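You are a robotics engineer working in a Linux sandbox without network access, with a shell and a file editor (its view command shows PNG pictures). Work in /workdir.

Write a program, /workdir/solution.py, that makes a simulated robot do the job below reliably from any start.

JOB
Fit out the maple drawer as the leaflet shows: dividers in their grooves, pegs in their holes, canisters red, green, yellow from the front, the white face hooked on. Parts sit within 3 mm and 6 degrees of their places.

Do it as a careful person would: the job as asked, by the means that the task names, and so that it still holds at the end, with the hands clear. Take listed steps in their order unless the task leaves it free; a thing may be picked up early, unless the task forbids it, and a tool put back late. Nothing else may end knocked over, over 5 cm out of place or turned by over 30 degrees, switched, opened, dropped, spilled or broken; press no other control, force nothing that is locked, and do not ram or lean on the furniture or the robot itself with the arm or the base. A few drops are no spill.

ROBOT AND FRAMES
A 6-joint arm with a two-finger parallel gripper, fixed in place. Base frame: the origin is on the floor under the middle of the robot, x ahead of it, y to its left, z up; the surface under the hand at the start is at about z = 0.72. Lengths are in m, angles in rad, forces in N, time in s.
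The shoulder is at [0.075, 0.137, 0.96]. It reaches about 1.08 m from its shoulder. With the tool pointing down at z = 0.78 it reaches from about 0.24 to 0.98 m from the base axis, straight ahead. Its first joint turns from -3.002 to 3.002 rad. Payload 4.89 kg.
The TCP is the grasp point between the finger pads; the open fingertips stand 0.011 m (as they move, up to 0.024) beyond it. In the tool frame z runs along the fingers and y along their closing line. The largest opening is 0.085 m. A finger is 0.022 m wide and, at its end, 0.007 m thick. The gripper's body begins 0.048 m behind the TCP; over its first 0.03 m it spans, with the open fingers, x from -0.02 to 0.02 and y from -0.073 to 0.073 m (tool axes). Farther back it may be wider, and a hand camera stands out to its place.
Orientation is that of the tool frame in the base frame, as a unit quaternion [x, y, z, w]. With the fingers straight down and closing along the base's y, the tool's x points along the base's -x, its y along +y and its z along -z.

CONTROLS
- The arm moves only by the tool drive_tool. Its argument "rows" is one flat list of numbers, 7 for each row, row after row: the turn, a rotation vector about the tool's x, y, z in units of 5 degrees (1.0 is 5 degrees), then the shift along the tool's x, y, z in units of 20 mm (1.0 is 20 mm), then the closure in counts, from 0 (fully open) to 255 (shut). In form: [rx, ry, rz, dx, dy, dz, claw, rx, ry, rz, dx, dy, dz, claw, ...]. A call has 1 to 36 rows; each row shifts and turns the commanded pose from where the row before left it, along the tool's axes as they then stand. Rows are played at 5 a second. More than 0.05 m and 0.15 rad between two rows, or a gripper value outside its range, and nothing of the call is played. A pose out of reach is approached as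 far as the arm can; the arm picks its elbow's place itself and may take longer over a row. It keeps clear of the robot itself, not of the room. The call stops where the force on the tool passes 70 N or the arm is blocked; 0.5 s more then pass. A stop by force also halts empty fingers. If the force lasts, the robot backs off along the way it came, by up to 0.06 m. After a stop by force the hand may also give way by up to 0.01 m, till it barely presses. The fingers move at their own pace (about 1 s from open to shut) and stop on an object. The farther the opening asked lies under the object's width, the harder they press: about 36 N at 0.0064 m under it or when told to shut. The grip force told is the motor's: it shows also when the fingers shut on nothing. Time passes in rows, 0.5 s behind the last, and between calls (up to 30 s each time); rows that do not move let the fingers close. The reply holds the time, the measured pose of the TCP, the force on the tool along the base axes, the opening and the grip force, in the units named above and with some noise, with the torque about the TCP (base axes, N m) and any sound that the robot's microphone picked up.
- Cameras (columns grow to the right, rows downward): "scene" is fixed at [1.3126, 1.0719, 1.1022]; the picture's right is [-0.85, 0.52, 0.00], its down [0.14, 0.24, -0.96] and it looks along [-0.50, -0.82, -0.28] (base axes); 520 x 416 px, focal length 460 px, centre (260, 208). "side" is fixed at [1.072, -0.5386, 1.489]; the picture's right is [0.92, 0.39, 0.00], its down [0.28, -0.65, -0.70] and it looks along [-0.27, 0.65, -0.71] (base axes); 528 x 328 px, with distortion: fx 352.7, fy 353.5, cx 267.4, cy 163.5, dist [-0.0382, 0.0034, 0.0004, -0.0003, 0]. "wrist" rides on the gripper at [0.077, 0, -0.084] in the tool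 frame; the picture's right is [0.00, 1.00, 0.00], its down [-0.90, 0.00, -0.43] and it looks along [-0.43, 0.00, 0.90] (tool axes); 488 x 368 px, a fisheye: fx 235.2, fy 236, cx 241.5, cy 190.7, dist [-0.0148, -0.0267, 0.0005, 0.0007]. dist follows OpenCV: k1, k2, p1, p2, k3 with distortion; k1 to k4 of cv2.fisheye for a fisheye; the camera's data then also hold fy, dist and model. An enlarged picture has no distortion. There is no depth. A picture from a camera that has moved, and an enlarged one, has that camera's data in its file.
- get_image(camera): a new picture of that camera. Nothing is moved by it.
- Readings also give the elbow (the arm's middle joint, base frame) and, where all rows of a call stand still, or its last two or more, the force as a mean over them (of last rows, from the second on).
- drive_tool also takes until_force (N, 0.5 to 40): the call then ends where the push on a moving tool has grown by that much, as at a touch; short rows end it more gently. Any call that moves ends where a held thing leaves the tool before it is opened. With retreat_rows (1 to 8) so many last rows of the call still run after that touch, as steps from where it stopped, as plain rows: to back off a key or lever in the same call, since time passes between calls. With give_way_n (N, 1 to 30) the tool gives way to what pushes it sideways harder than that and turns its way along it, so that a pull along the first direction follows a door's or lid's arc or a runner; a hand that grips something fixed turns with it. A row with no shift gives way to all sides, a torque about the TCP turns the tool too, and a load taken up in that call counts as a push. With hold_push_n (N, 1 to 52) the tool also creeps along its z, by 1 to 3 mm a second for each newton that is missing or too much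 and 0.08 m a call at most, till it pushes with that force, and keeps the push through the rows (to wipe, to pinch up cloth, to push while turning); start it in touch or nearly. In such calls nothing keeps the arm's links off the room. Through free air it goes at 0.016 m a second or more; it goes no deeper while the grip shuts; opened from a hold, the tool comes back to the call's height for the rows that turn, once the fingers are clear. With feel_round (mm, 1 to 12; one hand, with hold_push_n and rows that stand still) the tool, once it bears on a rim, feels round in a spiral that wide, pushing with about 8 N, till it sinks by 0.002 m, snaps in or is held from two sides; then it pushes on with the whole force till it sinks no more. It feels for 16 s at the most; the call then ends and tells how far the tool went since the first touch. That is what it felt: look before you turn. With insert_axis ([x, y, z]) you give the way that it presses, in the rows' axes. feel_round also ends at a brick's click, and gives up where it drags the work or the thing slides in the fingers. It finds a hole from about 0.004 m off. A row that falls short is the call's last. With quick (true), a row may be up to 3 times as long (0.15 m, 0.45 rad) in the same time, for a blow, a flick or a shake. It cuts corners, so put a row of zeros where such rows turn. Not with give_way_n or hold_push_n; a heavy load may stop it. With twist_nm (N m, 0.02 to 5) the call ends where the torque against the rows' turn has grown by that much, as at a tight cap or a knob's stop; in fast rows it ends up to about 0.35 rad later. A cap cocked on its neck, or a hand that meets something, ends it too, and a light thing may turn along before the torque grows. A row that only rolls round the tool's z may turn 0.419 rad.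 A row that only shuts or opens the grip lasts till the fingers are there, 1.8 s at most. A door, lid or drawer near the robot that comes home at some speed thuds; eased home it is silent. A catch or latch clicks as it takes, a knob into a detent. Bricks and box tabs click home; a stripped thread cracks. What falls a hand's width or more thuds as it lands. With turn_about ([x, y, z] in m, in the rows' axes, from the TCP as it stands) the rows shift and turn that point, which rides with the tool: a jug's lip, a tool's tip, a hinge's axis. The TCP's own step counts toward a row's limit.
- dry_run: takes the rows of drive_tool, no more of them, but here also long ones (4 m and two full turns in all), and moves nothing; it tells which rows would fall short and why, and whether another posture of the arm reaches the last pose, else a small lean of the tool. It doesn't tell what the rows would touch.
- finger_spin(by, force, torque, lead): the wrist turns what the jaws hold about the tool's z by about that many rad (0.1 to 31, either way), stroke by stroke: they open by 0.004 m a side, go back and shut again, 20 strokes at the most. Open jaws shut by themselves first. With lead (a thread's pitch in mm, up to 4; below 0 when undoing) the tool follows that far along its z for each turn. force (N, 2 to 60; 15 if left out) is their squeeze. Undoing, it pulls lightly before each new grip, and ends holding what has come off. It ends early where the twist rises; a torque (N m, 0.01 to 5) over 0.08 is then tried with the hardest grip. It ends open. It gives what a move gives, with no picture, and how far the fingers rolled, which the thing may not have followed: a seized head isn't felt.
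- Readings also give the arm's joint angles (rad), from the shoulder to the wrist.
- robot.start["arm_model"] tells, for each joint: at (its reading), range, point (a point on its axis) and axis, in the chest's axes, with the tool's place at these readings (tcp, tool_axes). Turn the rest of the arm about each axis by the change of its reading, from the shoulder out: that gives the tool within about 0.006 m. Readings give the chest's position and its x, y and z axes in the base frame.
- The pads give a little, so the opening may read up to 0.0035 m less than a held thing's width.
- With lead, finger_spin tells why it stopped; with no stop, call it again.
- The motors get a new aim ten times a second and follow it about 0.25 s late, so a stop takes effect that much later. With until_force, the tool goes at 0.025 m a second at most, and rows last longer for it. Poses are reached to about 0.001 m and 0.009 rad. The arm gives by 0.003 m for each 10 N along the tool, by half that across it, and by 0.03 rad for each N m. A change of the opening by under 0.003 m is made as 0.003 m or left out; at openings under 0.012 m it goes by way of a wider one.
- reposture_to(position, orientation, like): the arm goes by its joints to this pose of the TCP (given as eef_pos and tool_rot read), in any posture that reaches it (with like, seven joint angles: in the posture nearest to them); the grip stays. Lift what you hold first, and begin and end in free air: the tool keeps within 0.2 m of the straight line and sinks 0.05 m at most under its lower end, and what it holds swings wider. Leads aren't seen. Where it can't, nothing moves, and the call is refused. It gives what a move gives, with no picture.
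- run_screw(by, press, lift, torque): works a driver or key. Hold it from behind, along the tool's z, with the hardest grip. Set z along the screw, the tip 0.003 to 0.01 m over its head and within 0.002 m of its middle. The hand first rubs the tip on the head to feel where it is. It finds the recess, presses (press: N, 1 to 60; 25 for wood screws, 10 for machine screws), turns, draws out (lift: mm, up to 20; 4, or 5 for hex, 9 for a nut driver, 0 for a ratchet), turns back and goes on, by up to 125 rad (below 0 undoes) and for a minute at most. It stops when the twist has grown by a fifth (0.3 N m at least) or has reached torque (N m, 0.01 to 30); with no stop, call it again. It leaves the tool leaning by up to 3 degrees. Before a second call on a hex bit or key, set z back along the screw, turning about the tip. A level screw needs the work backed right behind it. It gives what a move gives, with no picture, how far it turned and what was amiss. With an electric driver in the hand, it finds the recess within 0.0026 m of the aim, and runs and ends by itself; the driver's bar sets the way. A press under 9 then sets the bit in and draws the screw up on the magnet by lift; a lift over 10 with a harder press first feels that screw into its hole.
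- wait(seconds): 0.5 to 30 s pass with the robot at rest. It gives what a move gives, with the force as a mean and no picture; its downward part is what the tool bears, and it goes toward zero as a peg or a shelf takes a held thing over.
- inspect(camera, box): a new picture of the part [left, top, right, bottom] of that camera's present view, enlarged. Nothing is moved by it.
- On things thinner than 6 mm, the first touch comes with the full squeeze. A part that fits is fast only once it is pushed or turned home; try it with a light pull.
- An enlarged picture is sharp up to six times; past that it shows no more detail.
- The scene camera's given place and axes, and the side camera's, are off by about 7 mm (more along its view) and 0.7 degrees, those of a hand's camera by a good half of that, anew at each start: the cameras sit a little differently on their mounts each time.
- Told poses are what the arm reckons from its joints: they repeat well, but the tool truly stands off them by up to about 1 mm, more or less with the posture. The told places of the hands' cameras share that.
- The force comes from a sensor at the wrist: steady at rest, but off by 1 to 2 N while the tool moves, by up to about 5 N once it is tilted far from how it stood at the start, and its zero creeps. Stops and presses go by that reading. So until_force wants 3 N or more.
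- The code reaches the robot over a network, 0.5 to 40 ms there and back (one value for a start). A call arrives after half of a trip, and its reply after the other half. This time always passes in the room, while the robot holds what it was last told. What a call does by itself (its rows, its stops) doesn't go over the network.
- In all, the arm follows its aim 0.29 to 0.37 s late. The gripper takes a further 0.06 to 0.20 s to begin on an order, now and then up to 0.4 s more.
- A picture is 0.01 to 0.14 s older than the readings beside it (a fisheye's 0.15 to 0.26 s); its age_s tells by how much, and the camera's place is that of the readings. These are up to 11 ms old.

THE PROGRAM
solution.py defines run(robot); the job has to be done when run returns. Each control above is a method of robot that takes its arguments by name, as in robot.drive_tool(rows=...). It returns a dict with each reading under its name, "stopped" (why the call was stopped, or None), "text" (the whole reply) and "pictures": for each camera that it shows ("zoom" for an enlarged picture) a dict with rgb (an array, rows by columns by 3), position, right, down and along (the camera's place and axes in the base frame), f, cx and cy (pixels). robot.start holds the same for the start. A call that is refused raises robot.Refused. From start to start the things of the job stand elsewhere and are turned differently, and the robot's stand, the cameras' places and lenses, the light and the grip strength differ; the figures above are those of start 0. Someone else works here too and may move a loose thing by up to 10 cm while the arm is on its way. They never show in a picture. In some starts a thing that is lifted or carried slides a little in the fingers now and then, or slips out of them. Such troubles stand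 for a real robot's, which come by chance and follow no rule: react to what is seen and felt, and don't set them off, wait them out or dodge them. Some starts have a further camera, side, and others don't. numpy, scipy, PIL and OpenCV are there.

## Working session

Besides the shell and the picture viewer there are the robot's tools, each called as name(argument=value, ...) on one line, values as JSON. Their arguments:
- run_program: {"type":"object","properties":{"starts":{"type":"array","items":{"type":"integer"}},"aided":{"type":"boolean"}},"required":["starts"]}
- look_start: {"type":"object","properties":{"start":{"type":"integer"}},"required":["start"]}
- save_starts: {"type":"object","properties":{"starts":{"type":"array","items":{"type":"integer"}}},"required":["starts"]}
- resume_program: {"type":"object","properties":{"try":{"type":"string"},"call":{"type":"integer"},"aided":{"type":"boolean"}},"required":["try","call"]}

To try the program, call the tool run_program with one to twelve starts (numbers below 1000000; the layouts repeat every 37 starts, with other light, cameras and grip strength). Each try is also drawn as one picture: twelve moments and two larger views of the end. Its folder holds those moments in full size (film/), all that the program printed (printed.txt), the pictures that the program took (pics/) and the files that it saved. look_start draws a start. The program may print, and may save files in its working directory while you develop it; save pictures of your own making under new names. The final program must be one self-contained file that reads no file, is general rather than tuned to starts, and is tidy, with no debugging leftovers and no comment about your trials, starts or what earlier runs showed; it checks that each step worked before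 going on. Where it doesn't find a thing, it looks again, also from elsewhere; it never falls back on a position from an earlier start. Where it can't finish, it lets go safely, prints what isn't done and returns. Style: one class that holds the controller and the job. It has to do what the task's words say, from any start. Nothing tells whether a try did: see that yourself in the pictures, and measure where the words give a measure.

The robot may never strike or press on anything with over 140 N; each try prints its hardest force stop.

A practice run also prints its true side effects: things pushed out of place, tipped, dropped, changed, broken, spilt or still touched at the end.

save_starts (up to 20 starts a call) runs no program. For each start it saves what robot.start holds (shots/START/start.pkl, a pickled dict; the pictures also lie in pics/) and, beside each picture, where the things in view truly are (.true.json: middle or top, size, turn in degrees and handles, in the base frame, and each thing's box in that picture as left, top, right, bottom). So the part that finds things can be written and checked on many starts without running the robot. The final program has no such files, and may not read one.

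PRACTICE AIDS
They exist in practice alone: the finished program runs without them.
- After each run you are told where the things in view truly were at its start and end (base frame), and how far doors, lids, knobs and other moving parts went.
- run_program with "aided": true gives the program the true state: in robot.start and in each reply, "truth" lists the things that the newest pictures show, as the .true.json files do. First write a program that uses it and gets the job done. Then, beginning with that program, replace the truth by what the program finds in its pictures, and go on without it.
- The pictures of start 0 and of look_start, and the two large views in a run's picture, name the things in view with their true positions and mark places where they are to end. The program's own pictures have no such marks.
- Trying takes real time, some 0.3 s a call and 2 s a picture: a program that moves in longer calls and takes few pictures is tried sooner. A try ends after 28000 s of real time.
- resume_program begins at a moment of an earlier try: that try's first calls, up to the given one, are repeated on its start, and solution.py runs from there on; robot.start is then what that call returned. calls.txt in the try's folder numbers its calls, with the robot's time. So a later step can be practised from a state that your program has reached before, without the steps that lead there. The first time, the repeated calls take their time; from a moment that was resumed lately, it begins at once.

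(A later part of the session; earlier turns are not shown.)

View /workdir/view/a.png

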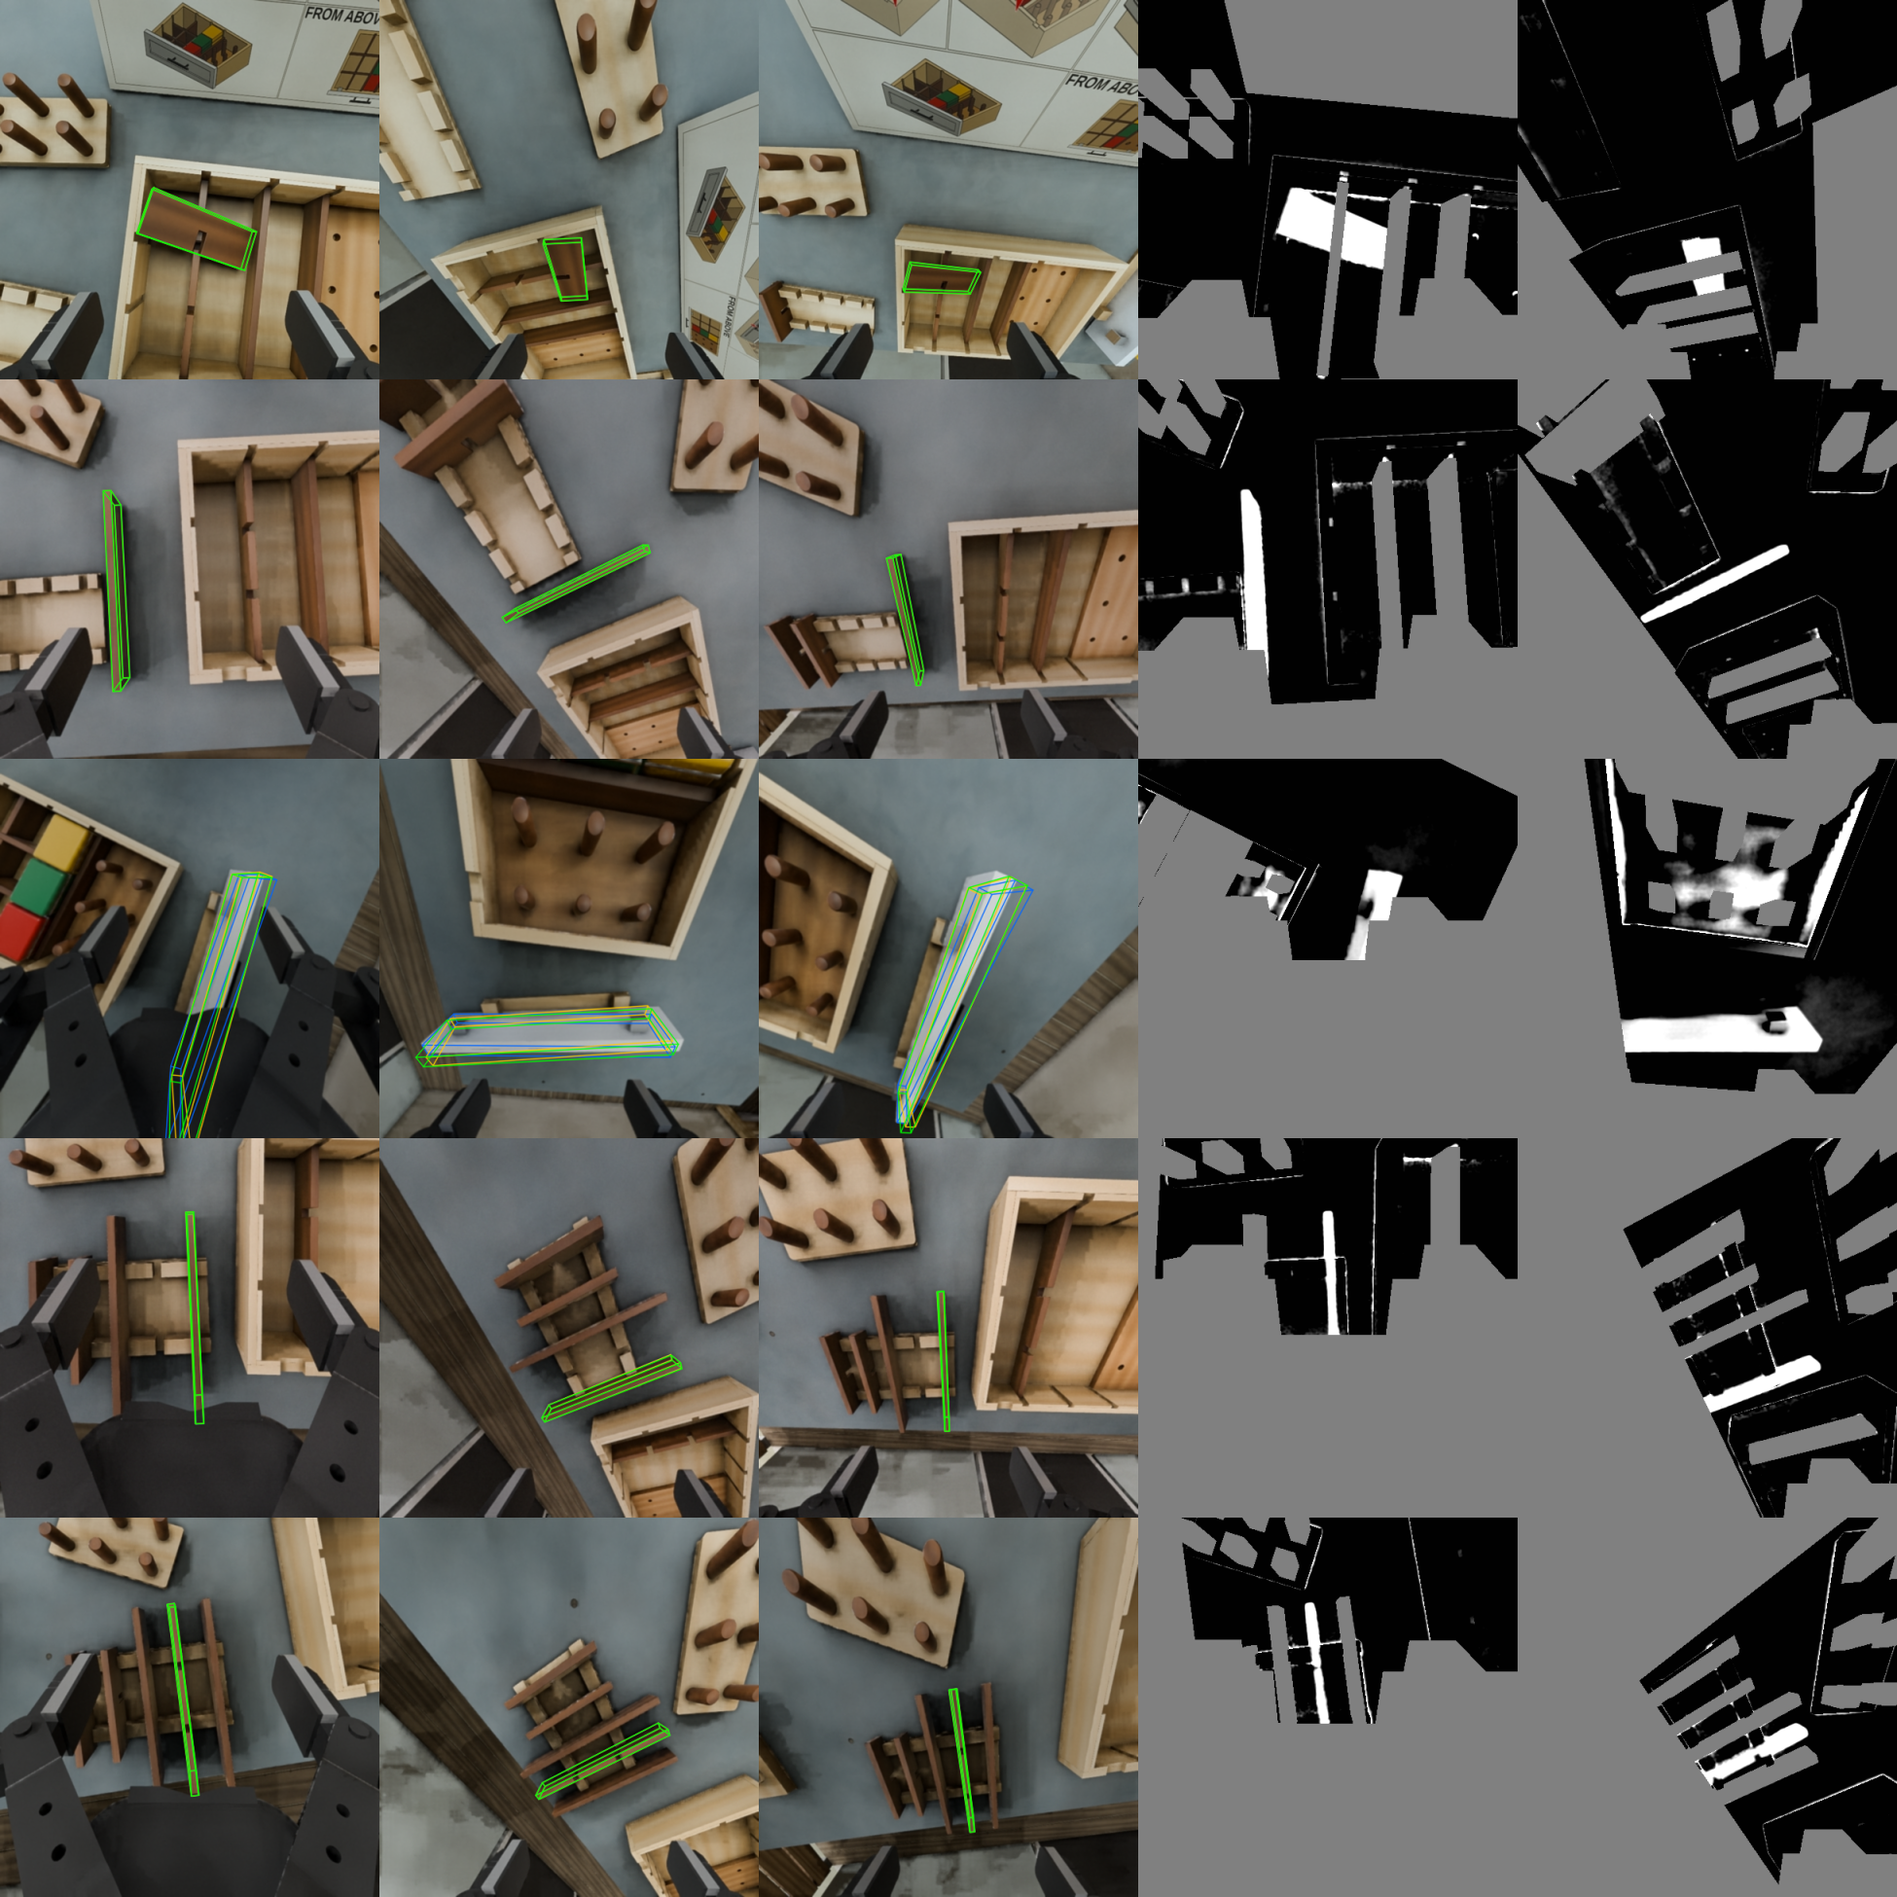

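```bash
cd /workdir && wc -l src/*.py && cat src/a_geometry.py
```

```text
  638 src/a_geometry.py
  914 src/b_class.py
   69 src/z_dev.py
 1621 total
"""Fits out the maple drawer: dividers, pegs, canisters and the white face.

Lengths are in mm and angles in degrees, except where the robot is spoken to.
A pose is a 4 x 4 matrix. A thing's own frame lies in the middle of its foot,
with x along its length and z up.
"""
from itertools import islice, product
from types import SimpleNamespace

import cv2
import numpy as np
from scipy.optimize import least_squares
from scipy.spatial import ConvexHull
from scipy.spatial.transform import Rotation

inv = np.linalg.inv

TABLE = 720.0
DOWN = np.diag([-1.0, 1.0, -1.0, 1.0])

# The drawer. Its x points to the front and its y to the peg board.
RIM, FLOOR, BOARD = 78.0, 8.0, 20.0
LONG_GROOVES = (-92.65, -26.55, 36.35)
SHORT_GROOVES = (-34.0, 34.0)
HOLES = tuple(product((-62.0, 0.0, 62.0), (123.0, 69.0)))
HOOKS = (-122.0, 122.0)
CANISTER_PLACES = {"red": 66.0, "green": 0.0, "yellow": -66.0}

# By how much a thing's likeness to its colour exceeds that of the table or the drawer: unsure, and sure.
EXCESS = {"walnut": (0.015, 0.06), "red": (0.1, 0.3), "green": (0.06, 0.16), "yellow": (0.08, 0.22),
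          "white": (0.06, 0.2)}


def frame(x=0.0, y=0.0, z=0.0, yaw=0.0, pitch=0.0, roll=0.0):
    pose = np.eye(4)
    pose[:3, :3] = Rotation.from_euler("ZYX", [yaw, pitch, roll], degrees=True).as_matrix()
    pose[:3, 3] = x, y, z
    return pose


def rigid(position, axes):
    pose = np.eye(4)
    pose[:3, :3] = Rotation.from_matrix(axes).as_matrix()
    pose[:3, 3] = position
    return pose


def twist(change):
    """The pose of a shift and a rotation vector in rad."""
    return rigid(change[:3], Rotation.from_rotvec(change[3:]).as_matrix())


def shifted(pose, x=0.0, y=0.0, z=0.0):
    """The pose moved along the base axes."""
    return frame(x, y, z) @ pose


def carried(pose, points):
    return np.asarray(points, float) @ pose[:3, :3].T + pose[:3, 3]


def heading(pose):
    return float(np.degrees(np.arctan2(pose[1, 0], pose[0, 0])))


def levelled(pose):
    return frame(*pose[:3, 3], yaw=heading(pose))


def apart(one, other):
    """Distance and angle between two poses."""
    turn = Rotation.from_matrix(one[:3, :3].T @ other[:3, :3]).magnitude()
    return float(np.linalg.norm(one[:3, 3] - other[:3, 3])), float(np.degrees(turn))


def between(start, end, count):
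    """So many evenly spaced poses after the start, the last of them the end."""
    turn = Rotation.from_matrix(start[:3, :3].T @ end[:3, :3]).as_rotvec()
    return [rigid((1 - share) * start[:3, 3] + share * end[:3, 3],
                  start[:3, :3] @ Rotation.from_rotvec(share * turn).as_matrix())
            for share in np.arange(1, count + 1) / count]


def ramp(value, low, high):
    return np.clip((value - low) / (high - low), 0.0, 1.0)


def chain(points, closed=False):
    points = [np.array(point, float) for point in points]
    return list(zip(points, points[1:] + points[:closed]))


def rectangle(x0, x1, y0, y1, z):
    return chain([(x0, y0, z), (x1, y0, z), (x1, y1, z), (x0, y1, z)], closed=True)


def ring(x, y, z, radius, count=12):
    return [(x + radius * np.cos(angle), y + radius * np.sin(angle), z)
            for angle in np.arange(count) * 2 * np.pi / count]


def lattice(*ranges):
    return list(product(*(np.linspace(*span) for span in ranges)))


def corners(box):
    return list(product(*zip(*box)))


def shape(colour, borders=(), creases=(), cloud=(), boxes=(), marks=None, patches=(), moat=()):
    """The model of a thing.

    borders: edges that have the thing's colour to their left, seen from above.
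    creases: edges about whose sides nothing is known.
    cloud:   points whose convex hull gives the silhouette.
    boxes:   solid parts, which hide what lies behind them.
    marks:   level edges by which it is searched for; the borders if left out.
    patches, moat: points that have its colour, and points that don't.
    """
    def array(items, *form):
        return np.array(list(items), float).reshape(-1, *form)

    return SimpleNamespace(
        colour=colour, borders=array(borders, 2, 3), creases=array(creases, 2, 3),
        cloud=array(cloud, 3), boxes=array(boxes, 2, 3),
        marks=array(borders if marks is None else marks, 2, 3),
        patches=array(patches, 3), moat=array(moat, 3))


def middle_of(model):
    return (model.cloud.min(0) + model.cloud.max(0)) / 2


def drawer_shape():
    half = 4.6

    def groove(at, wall, depth, along):
        ends = [(wall, at - along), (wall + depth, at - along), (wall + depth, at + along), (wall, at + along)]
        return [(x, y, RIM) for x, y in ends]

    back = [point for y in LONG_GROOVES[::-1] for point in groove(y, -100, -4, -half)]
    side = [(x, y, z) for at in SHORT_GROOVES for y, x, z in groove(at, -150, -4, half)]
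    front = [point for y in LONG_GROOVES for point in groove(y, 100, 4, half)]
    outer = [(112, -133), (112, -162), (-112, -162), (-112, 162), (112, 162), (112, 133), (100, 133),
             (100, 150), (-100, 150)]
    frame_top = [(x, y, RIM) for x, y in outer] + back + [(-100, -150, RIM)] + side
    frame_top += [(100, -150, RIM), (100, -133, RIM)]
    front_top = [(112, 111, RIM), (112, -111, RIM), (100, -111, RIM)] + front + [(100, 111, RIM)]
    holes = [edge for x, y in HOLES for edge in chain(ring(x, y, BOARD, 4.35)[::-1], closed=True)]
    creases = [((-100, 41.9, BOARD), (100, 41.9, BOARD))]
    for sign in (-half, half):
        creases += [((x, y + sign, RIM), (x, y + sign, FLOOR)) for x in (-100, 100) for y in LONG_GROOVES]
        creases += [((x + sign, -150, RIM), (x + sign, -150, FLOOR)) for x in SHORT_GROOVES]
    boxes = [((-112, -162, 0), (-104, 162, RIM)), ((104, -111, 0), (112, 111, RIM)),
             ((104, -162, 0), (112, 162, RIM - 6)), ((-112, -162, 0), (112, -154, RIM)),
             ((-112, 150, 0), (112, 162, RIM)), ((-112, 41.9, 0), (112, 162, BOARD))]
    cuts = [-150] + [y + sign for y in LONG_GROOVES for sign in (-half, half)] + [150]
    for low, high in zip(cuts[::2], cuts[1::2]):
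        boxes += [((-112, low, 0), (-100, high, RIM)), ((100, max(low, -111), 0), (112, min(high, 111), RIM))]
    cuts = [-112] + [x + sign for x in SHORT_GROOVES for sign in (-half, half)] + [112]
    boxes += [((low, -162, 0), (high, -150, RIM)) for low, high in zip(cuts[::2], cuts[1::2])]
    rim = rectangle(-112, 112, -162, 162, RIM) + rectangle(-100, 100, -150, 150, RIM)
    return shape("maple", borders=chain(frame_top[::-1], True) + chain(front_top[::-1], True) + holes,
                 creases=creases, boxes=boxes, marks=rim + holes,
                 patches=lattice((-106, 106, 2), (-156, 156, 9), (RIM, RIM, 1)))


def divider_shape(length, notches=()):
    box = ((-length / 2, -4, 0), (length / 2, 4, 45))
    cuts = [((x + side, -4, 45), (x + side, 4, 45)) for x in notches for side in (-4.6, 4.6)]
    ends = [((x, -4, 45), (x, 4, 45)) for x in (-length / 2, length / 2)]
    return shape("walnut", creases=cuts + ends, cloud=corners(box), boxes=[box],
                 marks=rectangle(-length / 2, length / 2, -4, 4, 45),
                 patches=lattice((4 - length / 2, length / 2 - 4, 12), (0, 0, 1), (45, 45, 1)),
                 moat=lattice((-length / 2 - 8, length / 2 + 8, 2), (-2, 2, 2), (45, 45, 1)))


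def peg_shape():
    top = ring(0, 0, 66, 6.6, 16)
    return shape("walnut", creases=chain(top, closed=True), boxes=[((-4, -4, 11), (4, 4, 65))],
                 cloud=ring(0, 0, 11.2, 7.9, 32) + ring(0, 0, 63, 7.9, 32) + ring(0, 0, 66, 6.6, 32),
                 marks=chain(ring(0, 0, 66, 7.0, 12), closed=True),
                 patches=ring(0, 0, 66, 4, 4) + [(0, 0, 30), (0, 0, 48)])


def rounded(box, radius):
    """Points that span a box with rounded edges."""
    ball = [point for lift in np.radians((-90, -60, -30, 0, 30, 60, 90))
            for point in ring(0, 0, radius * np.sin(lift), radius * np.cos(lift))]
    return [np.add(corner, point) for corner in corners(np.add(box, [[radius], [-radius]])) for point in ball]


def canister_shape(colour):
    lid, tin = ((-32, -26, 54), (32, 26, 68)), ((-31.4, -25.4, 0), (31.4, 25.4, 56))
    return shape(colour, cloud=rounded(lid, 4) + rounded(tin, 5.5),
                 boxes=[((-30, -24, 2), (30, 24, 66))], marks=rectangle(-31, 31, -25, 25, 67),
                 patches=lattice((-27, 27, 3), (-21, 21, 3), (68, 68, 1)) + lattice((-24, 24, 2), (-18, 18, 2), (8, 8, 1)))


def face_shape():
    """The hooks are on its -y side."""
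    board = ((-170, -9, 0), (170, 9, 90))
    hooks = [edge for x in HOOKS
             for edge in chain([(x - 10, -9, 72.5), (x - 10, -25.5, 72.5), (x + 10, -25.5, 72.5), (x + 10, -9, 72.5)])]
    top = rectangle(-170, 170, -9, 9, 90)
    return shape("white", creases=top + hooks, cloud=corners(board), marks=top + hooks,
                 boxes=[board] + [((x - 10, -25.5, 60), (x + 10, -9, 72.5)) for x in HOOKS],
                 patches=lattice((-165, 165, 12), (-5, 5, 2), (90, 90, 1)),
                 moat=lattice((-178, 178, 2), (-5, 5, 3), (90, 90, 1)))


def leaflet_shape():
    """It leans back to its -x side and is wide along its y."""
    panel = [(-56.5, -210, 263), (96.5, -210, 2), (96.5, 210, 2), (-56.5, 210, 263)]
    return shape("white", borders=chain(panel, closed=True), marks=[panel[1:3], panel[::3]],
                 patches=[(x, y, z) for x, z in ((-52, 258), (92, 8)) for y in np.linspace(-203, 203, 8)],
                 moat=[(x, y, z) for x, z in ((-52, 258), (92, 8)) for y in (-220, 220)])


def joined(members, *extra_marks):
    """One model to search for, of several (shape, pose) that stand together."""
    return shape(members[0][0].colour,
                 marks=[edge for model, pose in members for edge in carried(pose, model.marks)] + list(extra_marks),
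                 patches=[point for model, pose in members for point in carried(pose, model.patches)],
                 moat=[point for model, pose in members for point in carried(pose, model.moat)])


def hand_boxes(opening):
    """The gripper's solid parts in the tool frame."""
    tip, inner = fingertip(opening), opening / 2
    boxes = [((-22, -75, -100), (22, 75, -44))]
    for near, far in (((-12, inner - 1.0, tip - 39), (12, inner + 17, tip + 1)),
                      ((-21, min(inner - 2.5, 20), -60), (21, 75, tip - 33))):
        boxes += [(near, far), ((near[0], -far[1], near[2]), (far[0], -near[1], far[2]))]
    return np.array(boxes, float)


def fingertip(opening):
    """How far the fingertips stand beyond the TCP."""
    return float(np.interp(opening, (16, 35, 52, 64, 85), (24, 23, 20.4, 17.6, 10.5)))


def hidden(eye, points, boxes):
    """Which of the points lie behind one of the boxes."""
    rays = (points - eye)[:, None]
    rays = np.where(abs(rays) < 1e-9, 1e-9, rays)
    one, other = (boxes[:, 0] + 0.2 - eye) / rays, (boxes[:, 1] - 0.2 - eye) / rays
    enter, leave = np.minimum(one, other).max(2), np.maximum(one, other).min(2)
    return ((enter < leave) & (enter < 1) & (leave > 0)).any(1)


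def pixels(view, points):
    """Where points of the camera's frame show in its picture."""
    return points[..., :2] / np.maximum(points[..., 2:], 1.0) * view.focal + view.centre


def sample(image, places):
    places = places.astype(np.float32)
    return cv2.remap(image, places[..., 0], places[..., 1], cv2.INTER_LINEAR, borderMode=cv2.BORDER_REPLICATE)


def likeness(colour, rgb):
    """A measure that is higher on a thing of that colour than on what is round it."""
    red, green, blue = np.moveaxis(rgb + 4.0, -1, 0)
    if colour == "walnut":
        return (np.log(red / green) - 0.3 * np.log(green / blue)) / 2
    if colour == "red":
        return (red - green) / (red + green)
    if colour == "green":
        return (green - red) / (red + green)
    if colour == "yellow":
        return (green - blue) / (green + blue)
    return np.log(blue if colour == "white" else red + green) / 2


def coloured(colour, rgb):
    """How well each pixel has that colour, from 0 to 1."""
    warm, yellow = likeness("red", rgb), likeness("yellow", rgb)
    if colour == "walnut":
        return ramp(warm, 0.10, 0.17) * ramp(warm, 0.5, 0.4)
    if colour == "red":
        return ramp(warm, 0.30, 0.45)
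    if colour == "green":
        return ramp(warm, -0.12, -0.22)
    if colour == "yellow":
        return ramp(yellow, 0.20, 0.32) * ramp(warm, 0.26, 0.18)
    bright = rgb.sum(-1) / np.median(rgb.sum(-1))
    if colour == "maple":
        return ramp(yellow, 0.02, 0.06) * ramp(bright, 0.9, 1.2)
    return ramp(abs(warm) + abs(yellow), 0.18, 0.10) * ramp(bright, 1.1, 1.4)


def scan(view, model, around, reach, turns, count=3):
    """The likeliest poses of an upright thing within reach of a pose, best first.

    The picture is redrawn from above at each height of the model; the model is
    then laid over it at every place and turn, first coarsely and then finely.
    """
    step, stride, bins = 1.25, 3, 8
    spacing = max(3.0, np.linalg.norm(np.diff(model.marks, axis=1), axis=2).sum() / 150)
    points, normals = [], []
    for start, end in model.marks:
        length = np.linalg.norm(end - start)
        number = max(round(length / spacing), 3 if length > 6 else 1)
        points += [start + (end - start) * (k + 0.5) / number for k in range(number)]
        normals += [np.arctan2(*(end - start)[1::-1]) + np.pi / 2] * number
    groups = [np.array(points), model.patches, model.moat]
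    radius = max(np.hypot(*group[:, :2].T).max() for group in groups if len(group))
    span, rim = int(reach / step), int(radius / step) + 2 * stride + 2
    axis = np.arange(-span - rim, span + rim + 1) * step
    to_camera, centre = inv(view.camera), around[:3, 3]
    tone = coloured(model.colour, view.image).astype(np.float32)
    layers = {}
    for height in np.unique(np.concatenate(groups)[:, 2]):
        grid = np.stack(np.broadcast_arrays(axis[None], axis[:, None], height), -1) + centre
        places = pixels(view, carried(to_camera, grid))
        seen = ((places > 2) & (places < np.array(view.image.shape[1::-1]) - 3)).all(-1)
        layers[height, "tone"] = [sample(tone, places) * seen] * 2
        if height in groups[0][:, 2]:
            flat = cv2.GaussianBlur(np.log(sample(view.image, places) + 12.0), (0, 0), 0.7)
            across, along = (cv2.Sobel(flat, cv2.CV_32F, *order) / 8 for order in ((1, 0), (0, 1)))
            total = (across ** 2 + along ** 2).sum(-1) + 1e-9
            for k in range(bins):
                energy = ((across * np.cos(k * np.pi / bins) + along * np.sin(k * np.pi / bins)) ** 2).sum(-1)
                edge = (np.tanh(np.sqrt(energy) / 0.08) * (energy / total) ** 4 * seen).astype(np.float32)
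                layers[height, k] = [edge, cv2.dilate(edge, np.ones((stride, stride), np.uint8))]

    def scores(yaw, column, row, half, pace):
        turned, means = frame(yaw=yaw), []
        kinds = np.round((np.array(normals) + np.radians(yaw)) * bins / np.pi).astype(int) % bins
< truncated lines 336-382 >
...boxes, pose), (hand_boxes(view.opening), view.tool), *blockers]:
        local = inv(where)
        keep[keep] = ~hidden(carried(local, view.camera[:3, 3]), carried(local @ pose, points[keep]), boxes)
    if not keep.any():
        return None
    owner, points, seen, places, tangents = (item[keep] for item in (owner, points, seen, places, tangents))
    normals = np.stack([-tangents[:, 1], tangents[:, 0]], 1)
    scale = view.focal / seen[:, 2]
    width = np.maximum(reach * scale, 1.75)
    steps = np.arange(-int(2 * width.max()) - 5, int(2 * width.max()) + 6) * 0.5
    profile = sum(sample(view.image, (places + side * tangents)[:, None] + steps[:, None] * normals[:, None])
                  for side in (-1.2, 0, 1.2)) / 3
    slope = np.linalg.norm(profile[:, 5:-3] - profile[:, 3:-5], axis=2) / (profile[:, 4:-4].mean(2) / 200 + 0.4)
    like = likeness(model.colour, profile)
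    fitting = np.where(sided[owner, None], 0.1 + 0.9 * ramp(like[:, :-8] - like[:, 8:], 0.0, 0.03), 1.0)
    steps = steps[4:-4]
    peaks = (slope[:, 1:-1] >= slope[:, :-2]) & (slope[:, 1:-1] >= slope[:, 2:]) & (abs(steps[1:-1]) <= width[:, None])
    strength = (slope * fitting)[:, 1:-1] * peaks
    best = (np.sqrt(strength) * np.exp(-0.3 * (steps[1:-1] / width[:, None]) ** 2)).argmax(1)
    each = np.arange(len(best))
    before, top, after = (slope[each, best + k] for k in range(3))
    offsets = steps[best + 1] + 0.25 * np.clip((before - after) / np.minimum(before - 2 * top + after, -1e-6), -1, 1)
    pull = scale[:, None] * np.c_[normals, -(normals * seen[:, :2]).sum(1) / seen[:, 2]]
    return SimpleNamespace(
        points=points, seen=seen, places=places, pull=pull, offsets=offsets, width=width, scale=scale,
        trust=ramp(strength[each, best], 3.0, 15.0), sided=sided[owner],
        share=np.minimum(lengths[owner] / 5, 1.0) / np.sqrt(np.maximum(np.bincount(owner)[owner], 4) / 4))


def fit(views, model, pose, spread, reaches=(4, 2, 1, 0.5, 0.5), blockers=(), pivot=None, lens_spread=None):
    """Refines a pose till the model's edges lie on those of the pictures.

    spread tells how far it may be off (mm and degrees), in the pivot's frame.
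    With lens_spread, the error of the camera's mount is found with it.
    """
    pivot = pose if pivot is None else pivot
    spread = np.r_[spread, (0,) * 6 if lens_spread is None else lens_spread] * np.tile([1, 1, 1] + [np.pi / 180] * 3, 2)
    stiffness = 1 / np.maximum(spread, 1e-7) ** 2
    change, start, quality, found = np.zeros(12), inv(pivot) @ pose, 0.0, []
    for reach in reaches:
        pose, rows, found = pivot @ twist(change[:6]) @ start, [], []
        for view in views:
            view = SimpleNamespace(**{**vars(view), "camera": view.camera @ twist(change[6:])})
            hits = match(view, model, pose, reach, blockers)
            if hits is not None:
                pull = hits.pull @ (inv(view.camera) @ pivot)[:3, :3]
                lever = carried(inv(pivot) @ pose, hits.points) - change[:3]
                rows.append(np.c_[pull, np.cross(lever, pull), -hits.pull, -np.cross(hits.seen, hits.pull)])
                found.append(hits)
        if not found:
            return SimpleNamespace(pose=pose, lens=np.eye(4), quality=0.0, hits=[])
        rows = np.concatenate(rows)
        offsets, width, scale, trust, share, sided = (
            np.concatenate([getattr(hits, name) for hits in found])
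            for name in ("offsets", "width", "scale", "trust", "share", "sided"))
        noise, step = np.hypot(0.4, 0.05 * scale), np.zeros(12)
        for slack in (1.0, 0.6, 0.4, 0.3, 0.25, 0.25):
            miss = offsets - rows @ step
            weights = trust * share / noise ** 2 / (1 + (miss / np.maximum(slack * width, noise)) ** 2) ** 2
            step = np.linalg.solve(rows.T @ (rows * weights[:, None]) + np.diag(stiffness),
                                   rows.T @ (weights * offsets) - stiffness * change)
        change += step
        close = abs(offsets - rows @ step) < np.maximum(1.0, 0.3 * scale)
        quality = float((close * trust)[sided].mean()) if sided.any() else 0.0
    return SimpleNamespace(pose=pivot @ twist(change[:6]) @ start, lens=twist(change[6:]), quality=quality, hits=found)


def slide(views, model, pose, axis, span, blockers=()):
    """Moves a long thing along one of its axes till its ends agree with the pictures too."""
    def support(offset):
        moved = pose @ frame(*(offset * np.eye(3)[axis]))
        found = [hits for view in views if (hits := match(view, model, moved, pace, blockers)) is not None]
        score = sum((hits.trust * hits.share * np.exp(-(hits.offsets / hits.width) ** 2)).sum() for hits in found)
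        return score / (sum(hits.share.sum() for hits in found) + 1.0) - 0.01 * abs(offset) / span

    pace = span / 12
    return pose @ frame(*(max(np.linspace(-span, span, 25), key=support) * np.eye(3)[axis]))


def render(view, solids):
    """For each pixel, the depth of the nearest of the (box, pose) pairs and a number for its side."""
    size = view.image.shape[:2]
    flat = (np.indices(size)[::-1].reshape(2, -1).T - view.centre) / view.focal
    rays = np.c_[flat, np.ones(len(flat))].T.astype(np.float32)
    depth, sides = np.full(len(flat), 5000.0), np.full(len(flat), -1)
    for number, (box, pose) in enumerate(solids):
        local = (inv(pose) @ view.camera).astype(np.float32)
        ends = (np.array(box, np.float32) - local[:3, 3])[..., None] / (local[:3, :3] @ rays + 1e-9)
        entries = np.minimum(*ends)
        enter = entries.max(0)
        hit = (enter < np.maximum(*ends).min(0)) & (enter > 0) & (enter < depth)
        depth[hit], sides[hit] = enter[hit], 3 * number + entries[:, hit].argmax(0)
    return depth.reshape(size), sides.reshape(size)


def strange_colour(view, model, plain, others):
    """Votes from -1 to 1 on whether pixels have more of a thing's colour than the surface that should show there.

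    There are none on the others, which may have that colour too.
    """
    hand = [(box, view.tool) for box in hand_boxes(view.opening)]
    depth, sides = render(view, plain + [(np.add(box, [[-2], [2]]), pose) for box, pose in others + hand])
    like, votes = cv2.GaussianBlur(likeness(model.colour, view.image), (0, 0), 1.0), np.zeros(depth.shape)
    for side in np.unique(sides[(sides >= 0) & (sides < 3 * len(plain))]):
        surface = sides == side
        votes[surface] = 2 * ramp(like[surface] - np.percentile(like[surface], 40), *EXCESS[model.colour]) - 1
    return depth, votes


def skin(cloud, count, random):
    """Points spread evenly over a convex hull, and the outward normals there."""
    hull = ConvexHull(cloud)
    facets = cloud[hull.simplices]
    areas = np.linalg.norm(np.cross(facets[:, 1] - facets[:, 0], facets[:, 2] - facets[:, 0]), axis=1)
    drawn = random.choice(len(areas), 20 * count, p=areas / areas.sum())
    points = np.einsum("ni,nij->nj", random.dirichlet((1, 1, 1), len(drawn)), facets[drawn])
    chosen, distances = [], np.full(len(points), np.inf)
    for _ in range(count):
        chosen.append(distances.argmax())
        distances = np.minimum(distances, np.linalg.norm(points - points[chosen[-1]], axis=1))
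    return points[chosen], hull.equations[drawn[chosen], :3]


def fit_freely(views, model, pose, solids):
    """Fits a thing that may lie any way up among the (box, pose) pairs."""
    blockers = [(np.array([box], float), where) for box, where in solids]
    extents, spread = np.ptp(model.cloud, axis=0), (8, 8, 8, 12, 12, 12)
    pose = fit(views, model, pose, spread, (5, 3, 2), blockers, pivot=pose @ frame(*middle_of(model))).pose
    pose = slide(views, model, pose, extents.argmax(), extents.max() / 7, blockers)
    return fit(views, model, pose, spread, (2, 1.2, 0.7), blockers, pivot=pose @ frame(*middle_of(model)))


def hunt(views, model, around, reach, plain, others, guess):
    """The likeliest poses of a thing that may lie any way up within reach of a point, best first.

    Poses are drawn at random where the pictures show its colour, and are then
    shaken and sifted till their outlines take in the most votes. The best of
    them, and the guess, are fitted to the edges.
    """
    random = np.random.default_rng(0)
    maps = [(view, *strange_colour(view, model, plain, others)) for view in views]
    middle, half = middle_of(model), np.ptp(model.cloud, axis=0) / 2
    points, normals = skin(model.cloud - middle, 160, random)
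    levers = np.sqrt(half @ half - half ** 2)

    def votes_at(spots):
        for view, depth, votes in maps:
            seen = carried(inv(view.camera), spots)
            places = pixels(view, seen).round().astype(int)
            columns, rows = np.moveaxis(np.clip(places, 0, np.array(depth.shape[::-1]) - 1), -1, 0)
            shown = (columns == places[..., 0]) & (rows == places[..., 1]) & (seen[..., 2] < depth[rows, columns] + 3)
            yield view, votes[rows, columns] * shown

    def scores(centres, turns, number=None):
        axes = turns.as_matrix().transpose(0, 2, 1)
        spots, total = centres[:, None] + points[:number] @ axes, 0.0
        for view, votes in votes_at(spots):
            toward = turns.inv().apply(view.camera[:3, 3] - centres)
            facing = np.maximum(toward @ normals[:number].T / np.linalg.norm(toward, axis=1, keepdims=True), 0)
            total += 4 * (votes * facing).mean(1) / len(maps)
        return total - 0.02 * np.maximum(TABLE - 2 - spots[..., 2].min(1), 0)

    spots = random.uniform((-reach, -reach, 2), (reach, reach, 130), (300000, 3)) + (*around[:2], TABLE)
    odds = np.maximum(sum(votes for _, votes in votes_at(spots)), 0) ** 4 + 1e-9
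    centres, turns = random.choice(spots, 20000, p=odds / odds.sum()), Rotation.random(20000, random)
    keep = np.argsort(-scores(centres, turns, 40))[:800]
    centres, turns = centres[keep], turns[keep]
    best = scores(centres, turns)
    for step in np.geomspace(9, 1, 140):
        keep = np.argsort(-best)[:int(40 + 50 * step)]
        centres, turns, best = centres[keep], turns[keep], best[keep]
        shifts, spins = step * random.random((2, len(keep), 3)) ** 2 * random.choice((-1.5, 1.5), (2, len(keep), 3))
        moved, turned = centres + turns.apply(shifts * np.cbrt(half / 8)), turns * Rotation.from_rotvec(spins / levers)
        tried = scores(moved, turned)
        better = (tried > best)[:, None]
        centres, best = np.where(better, moved, centres), np.maximum(tried, best)
        turns = Rotation.from_quat(np.where(better, turned.as_quat(), turns.as_quat()))
    poses, extents = [guess], np.einsum("nij,j,nkj->nik", turns.as_matrix(), half, turns.as_matrix())
    while len(poses) < 7 and best.max() > 0:
        first = best.argmax()
        poses.append(rigid(centres[first], turns[first].as_matrix()) @ frame(*-middle))
        best[np.linalg.norm(centres - centres[first], axis=1) + abs(extents - extents[first]).max((1, 2)) < 8] = 0
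    fits = [fit_freely(views, model, pose, plain + others) for pose in poses]
    best = scores(np.array([carried(found.pose, middle) for found in fits]),
                  Rotation.from_matrix([found.pose[:3, :3] for found in fits]))
    return sorted(((float(score * found.quality), found.pose) for score, found in zip(best, fits)),
                  key=lambda item: -item[0])


def beads(start, end, radius):
    """Spheres (x, y, z, radius) that fill a rod."""
    count = int(np.linalg.norm(np.subtract(end, start)) / (0.6 * radius)) + 2
    return np.c_[np.linspace(start, end, count), np.full(count, radius)]


def moved_beads(pose, spheres):
    return np.c_[carried(pose, spheres[:, :3]), spheres[:, 3]]


def hand_beads(opening):
    tip, side = fingertip(opening), opening / 2
    rods = [((0, 0, -65), (0, 0, -90), 24), ((0, 0, -120), (0, 0, -242), 42),
            ((80, 0, -101), (80, 0, -101), 21), ((-42, 0, -102), (-42, 0, -102), 24)]
    for sign in (-1, 1):
        rods += [((x, sign * (side + 4), tip - 4), (x, sign * (side + 4), tip - 16), 4) for x in (-7, 0, 7)]
        rods += [((x, sign * (side + 7), tip - 22), (x, sign * (side + 7), tip - 40), 7) for x in (-5, 5)]
        rods += [((0, sign * (side + 12), tip - 52), (0, sign * 52, -80), 20)]
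    tips = [(x, sign * (side + y), tip, 0) for x, sign, y in product((-11, 11), (-1, 1), (0, 7))]
    return np.concatenate([beads(*rod) for rod in rods] + [tips])


def box_beads(box):
    """Spheres that cover a box's faces."""
    low, high = np.array(box, float)
    points = np.array(lattice(*((a, b, int((b - a) / 12) + 2) for a, b in zip(low, high))))
    points = points[((points == low) | (points == high)).any(1)]
    return np.c_[points, np.zeros(len(points))]


def arm_beads(base, tool):
    """Spheres that fill the arm's links with the tool at a pose; None if it can't get there."""
    upper, fore, offset, up = 425.0, 392.0, 133.5, np.array([0.0, 0.0, 1.0])
    wrist = tool[:3, 3] - 242 * tool[:3, 2] - base
    radius = np.hypot(*wrist[:2])
    if radius < offset + 40:
        return None
    swing = np.arctan2(wrist[1], wrist[0]) - np.arcsin(offset / radius)
    ahead, left = np.array([np.cos(swing), np.sin(swing), 0]), np.array([-np.sin(swing), np.cos(swing), 0])
    link = np.cross(tool[:3, 2], left)
    if np.linalg.norm(link) < 0.3:
        return None
    link /= np.linalg.norm(link)
    end = wrist - 100 * link - offset * left
    span = np.linalg.norm(end)
    if not 160 < span < upper + fore - 3 or link @ tool[:3, 0] > np.cos(np.radians(10)):
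        return None
    rise = np.arctan2(end[2], end @ ahead) + np.arccos((upper ** 2 + span ** 2 - fore ** 2) / (2 * upper * span))
    elbow = upper * (np.cos(rise) * ahead + np.sin(rise) * up)
    rods = [(138 * left, elbow + 138 * left, 52), (elbow + 150 * left, elbow, 60), (elbow, end, 42),
            (end - 15 * left, end + offset * left, 45), (end + offset * left, wrist, 45)]
    return np.concatenate([beads(base + start, base + stop, size) for start, stop, size in rods])


def clearances(points, obstacles):
    """How far each point is from the nearest of the (box, pose) pairs; below zero inside one."""
    boxes, poses = (np.array(column, float) for column in zip(*obstacles))
    local = (points - poses[:, None, :3, 3]) @ poses[:, :3, :3]
    x, y, z = np.moveaxis(np.maximum(boxes[:, :1] - local, local - boxes[:, 1:]), -1, 0)
    outside = np.sqrt(np.maximum(x, 0) ** 2 + np.maximum(y, 0) ** 2 + np.maximum(z, 0) ** 2)
    return (outside + np.minimum(np.maximum(np.maximum(x, y), z), 0)).min(0)


def gap(spheres, obstacles):
    """The least distance between spheres and (box, pose) pairs."""
    if not obstacles:
        return 1000.0
    return float((clearances(spheres[:, :3], obstacles) - spheres[:, 3]).min())


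def grip_at(x, z, tilt=0.0, yaw=0.0):
    """A tool pose in a thing's frame; a positive tilt leans the wrist to the camera's side."""
    return frame(yaw=yaw) @ frame(x, 0, z, pitch=-tilt) @ DOWN
```

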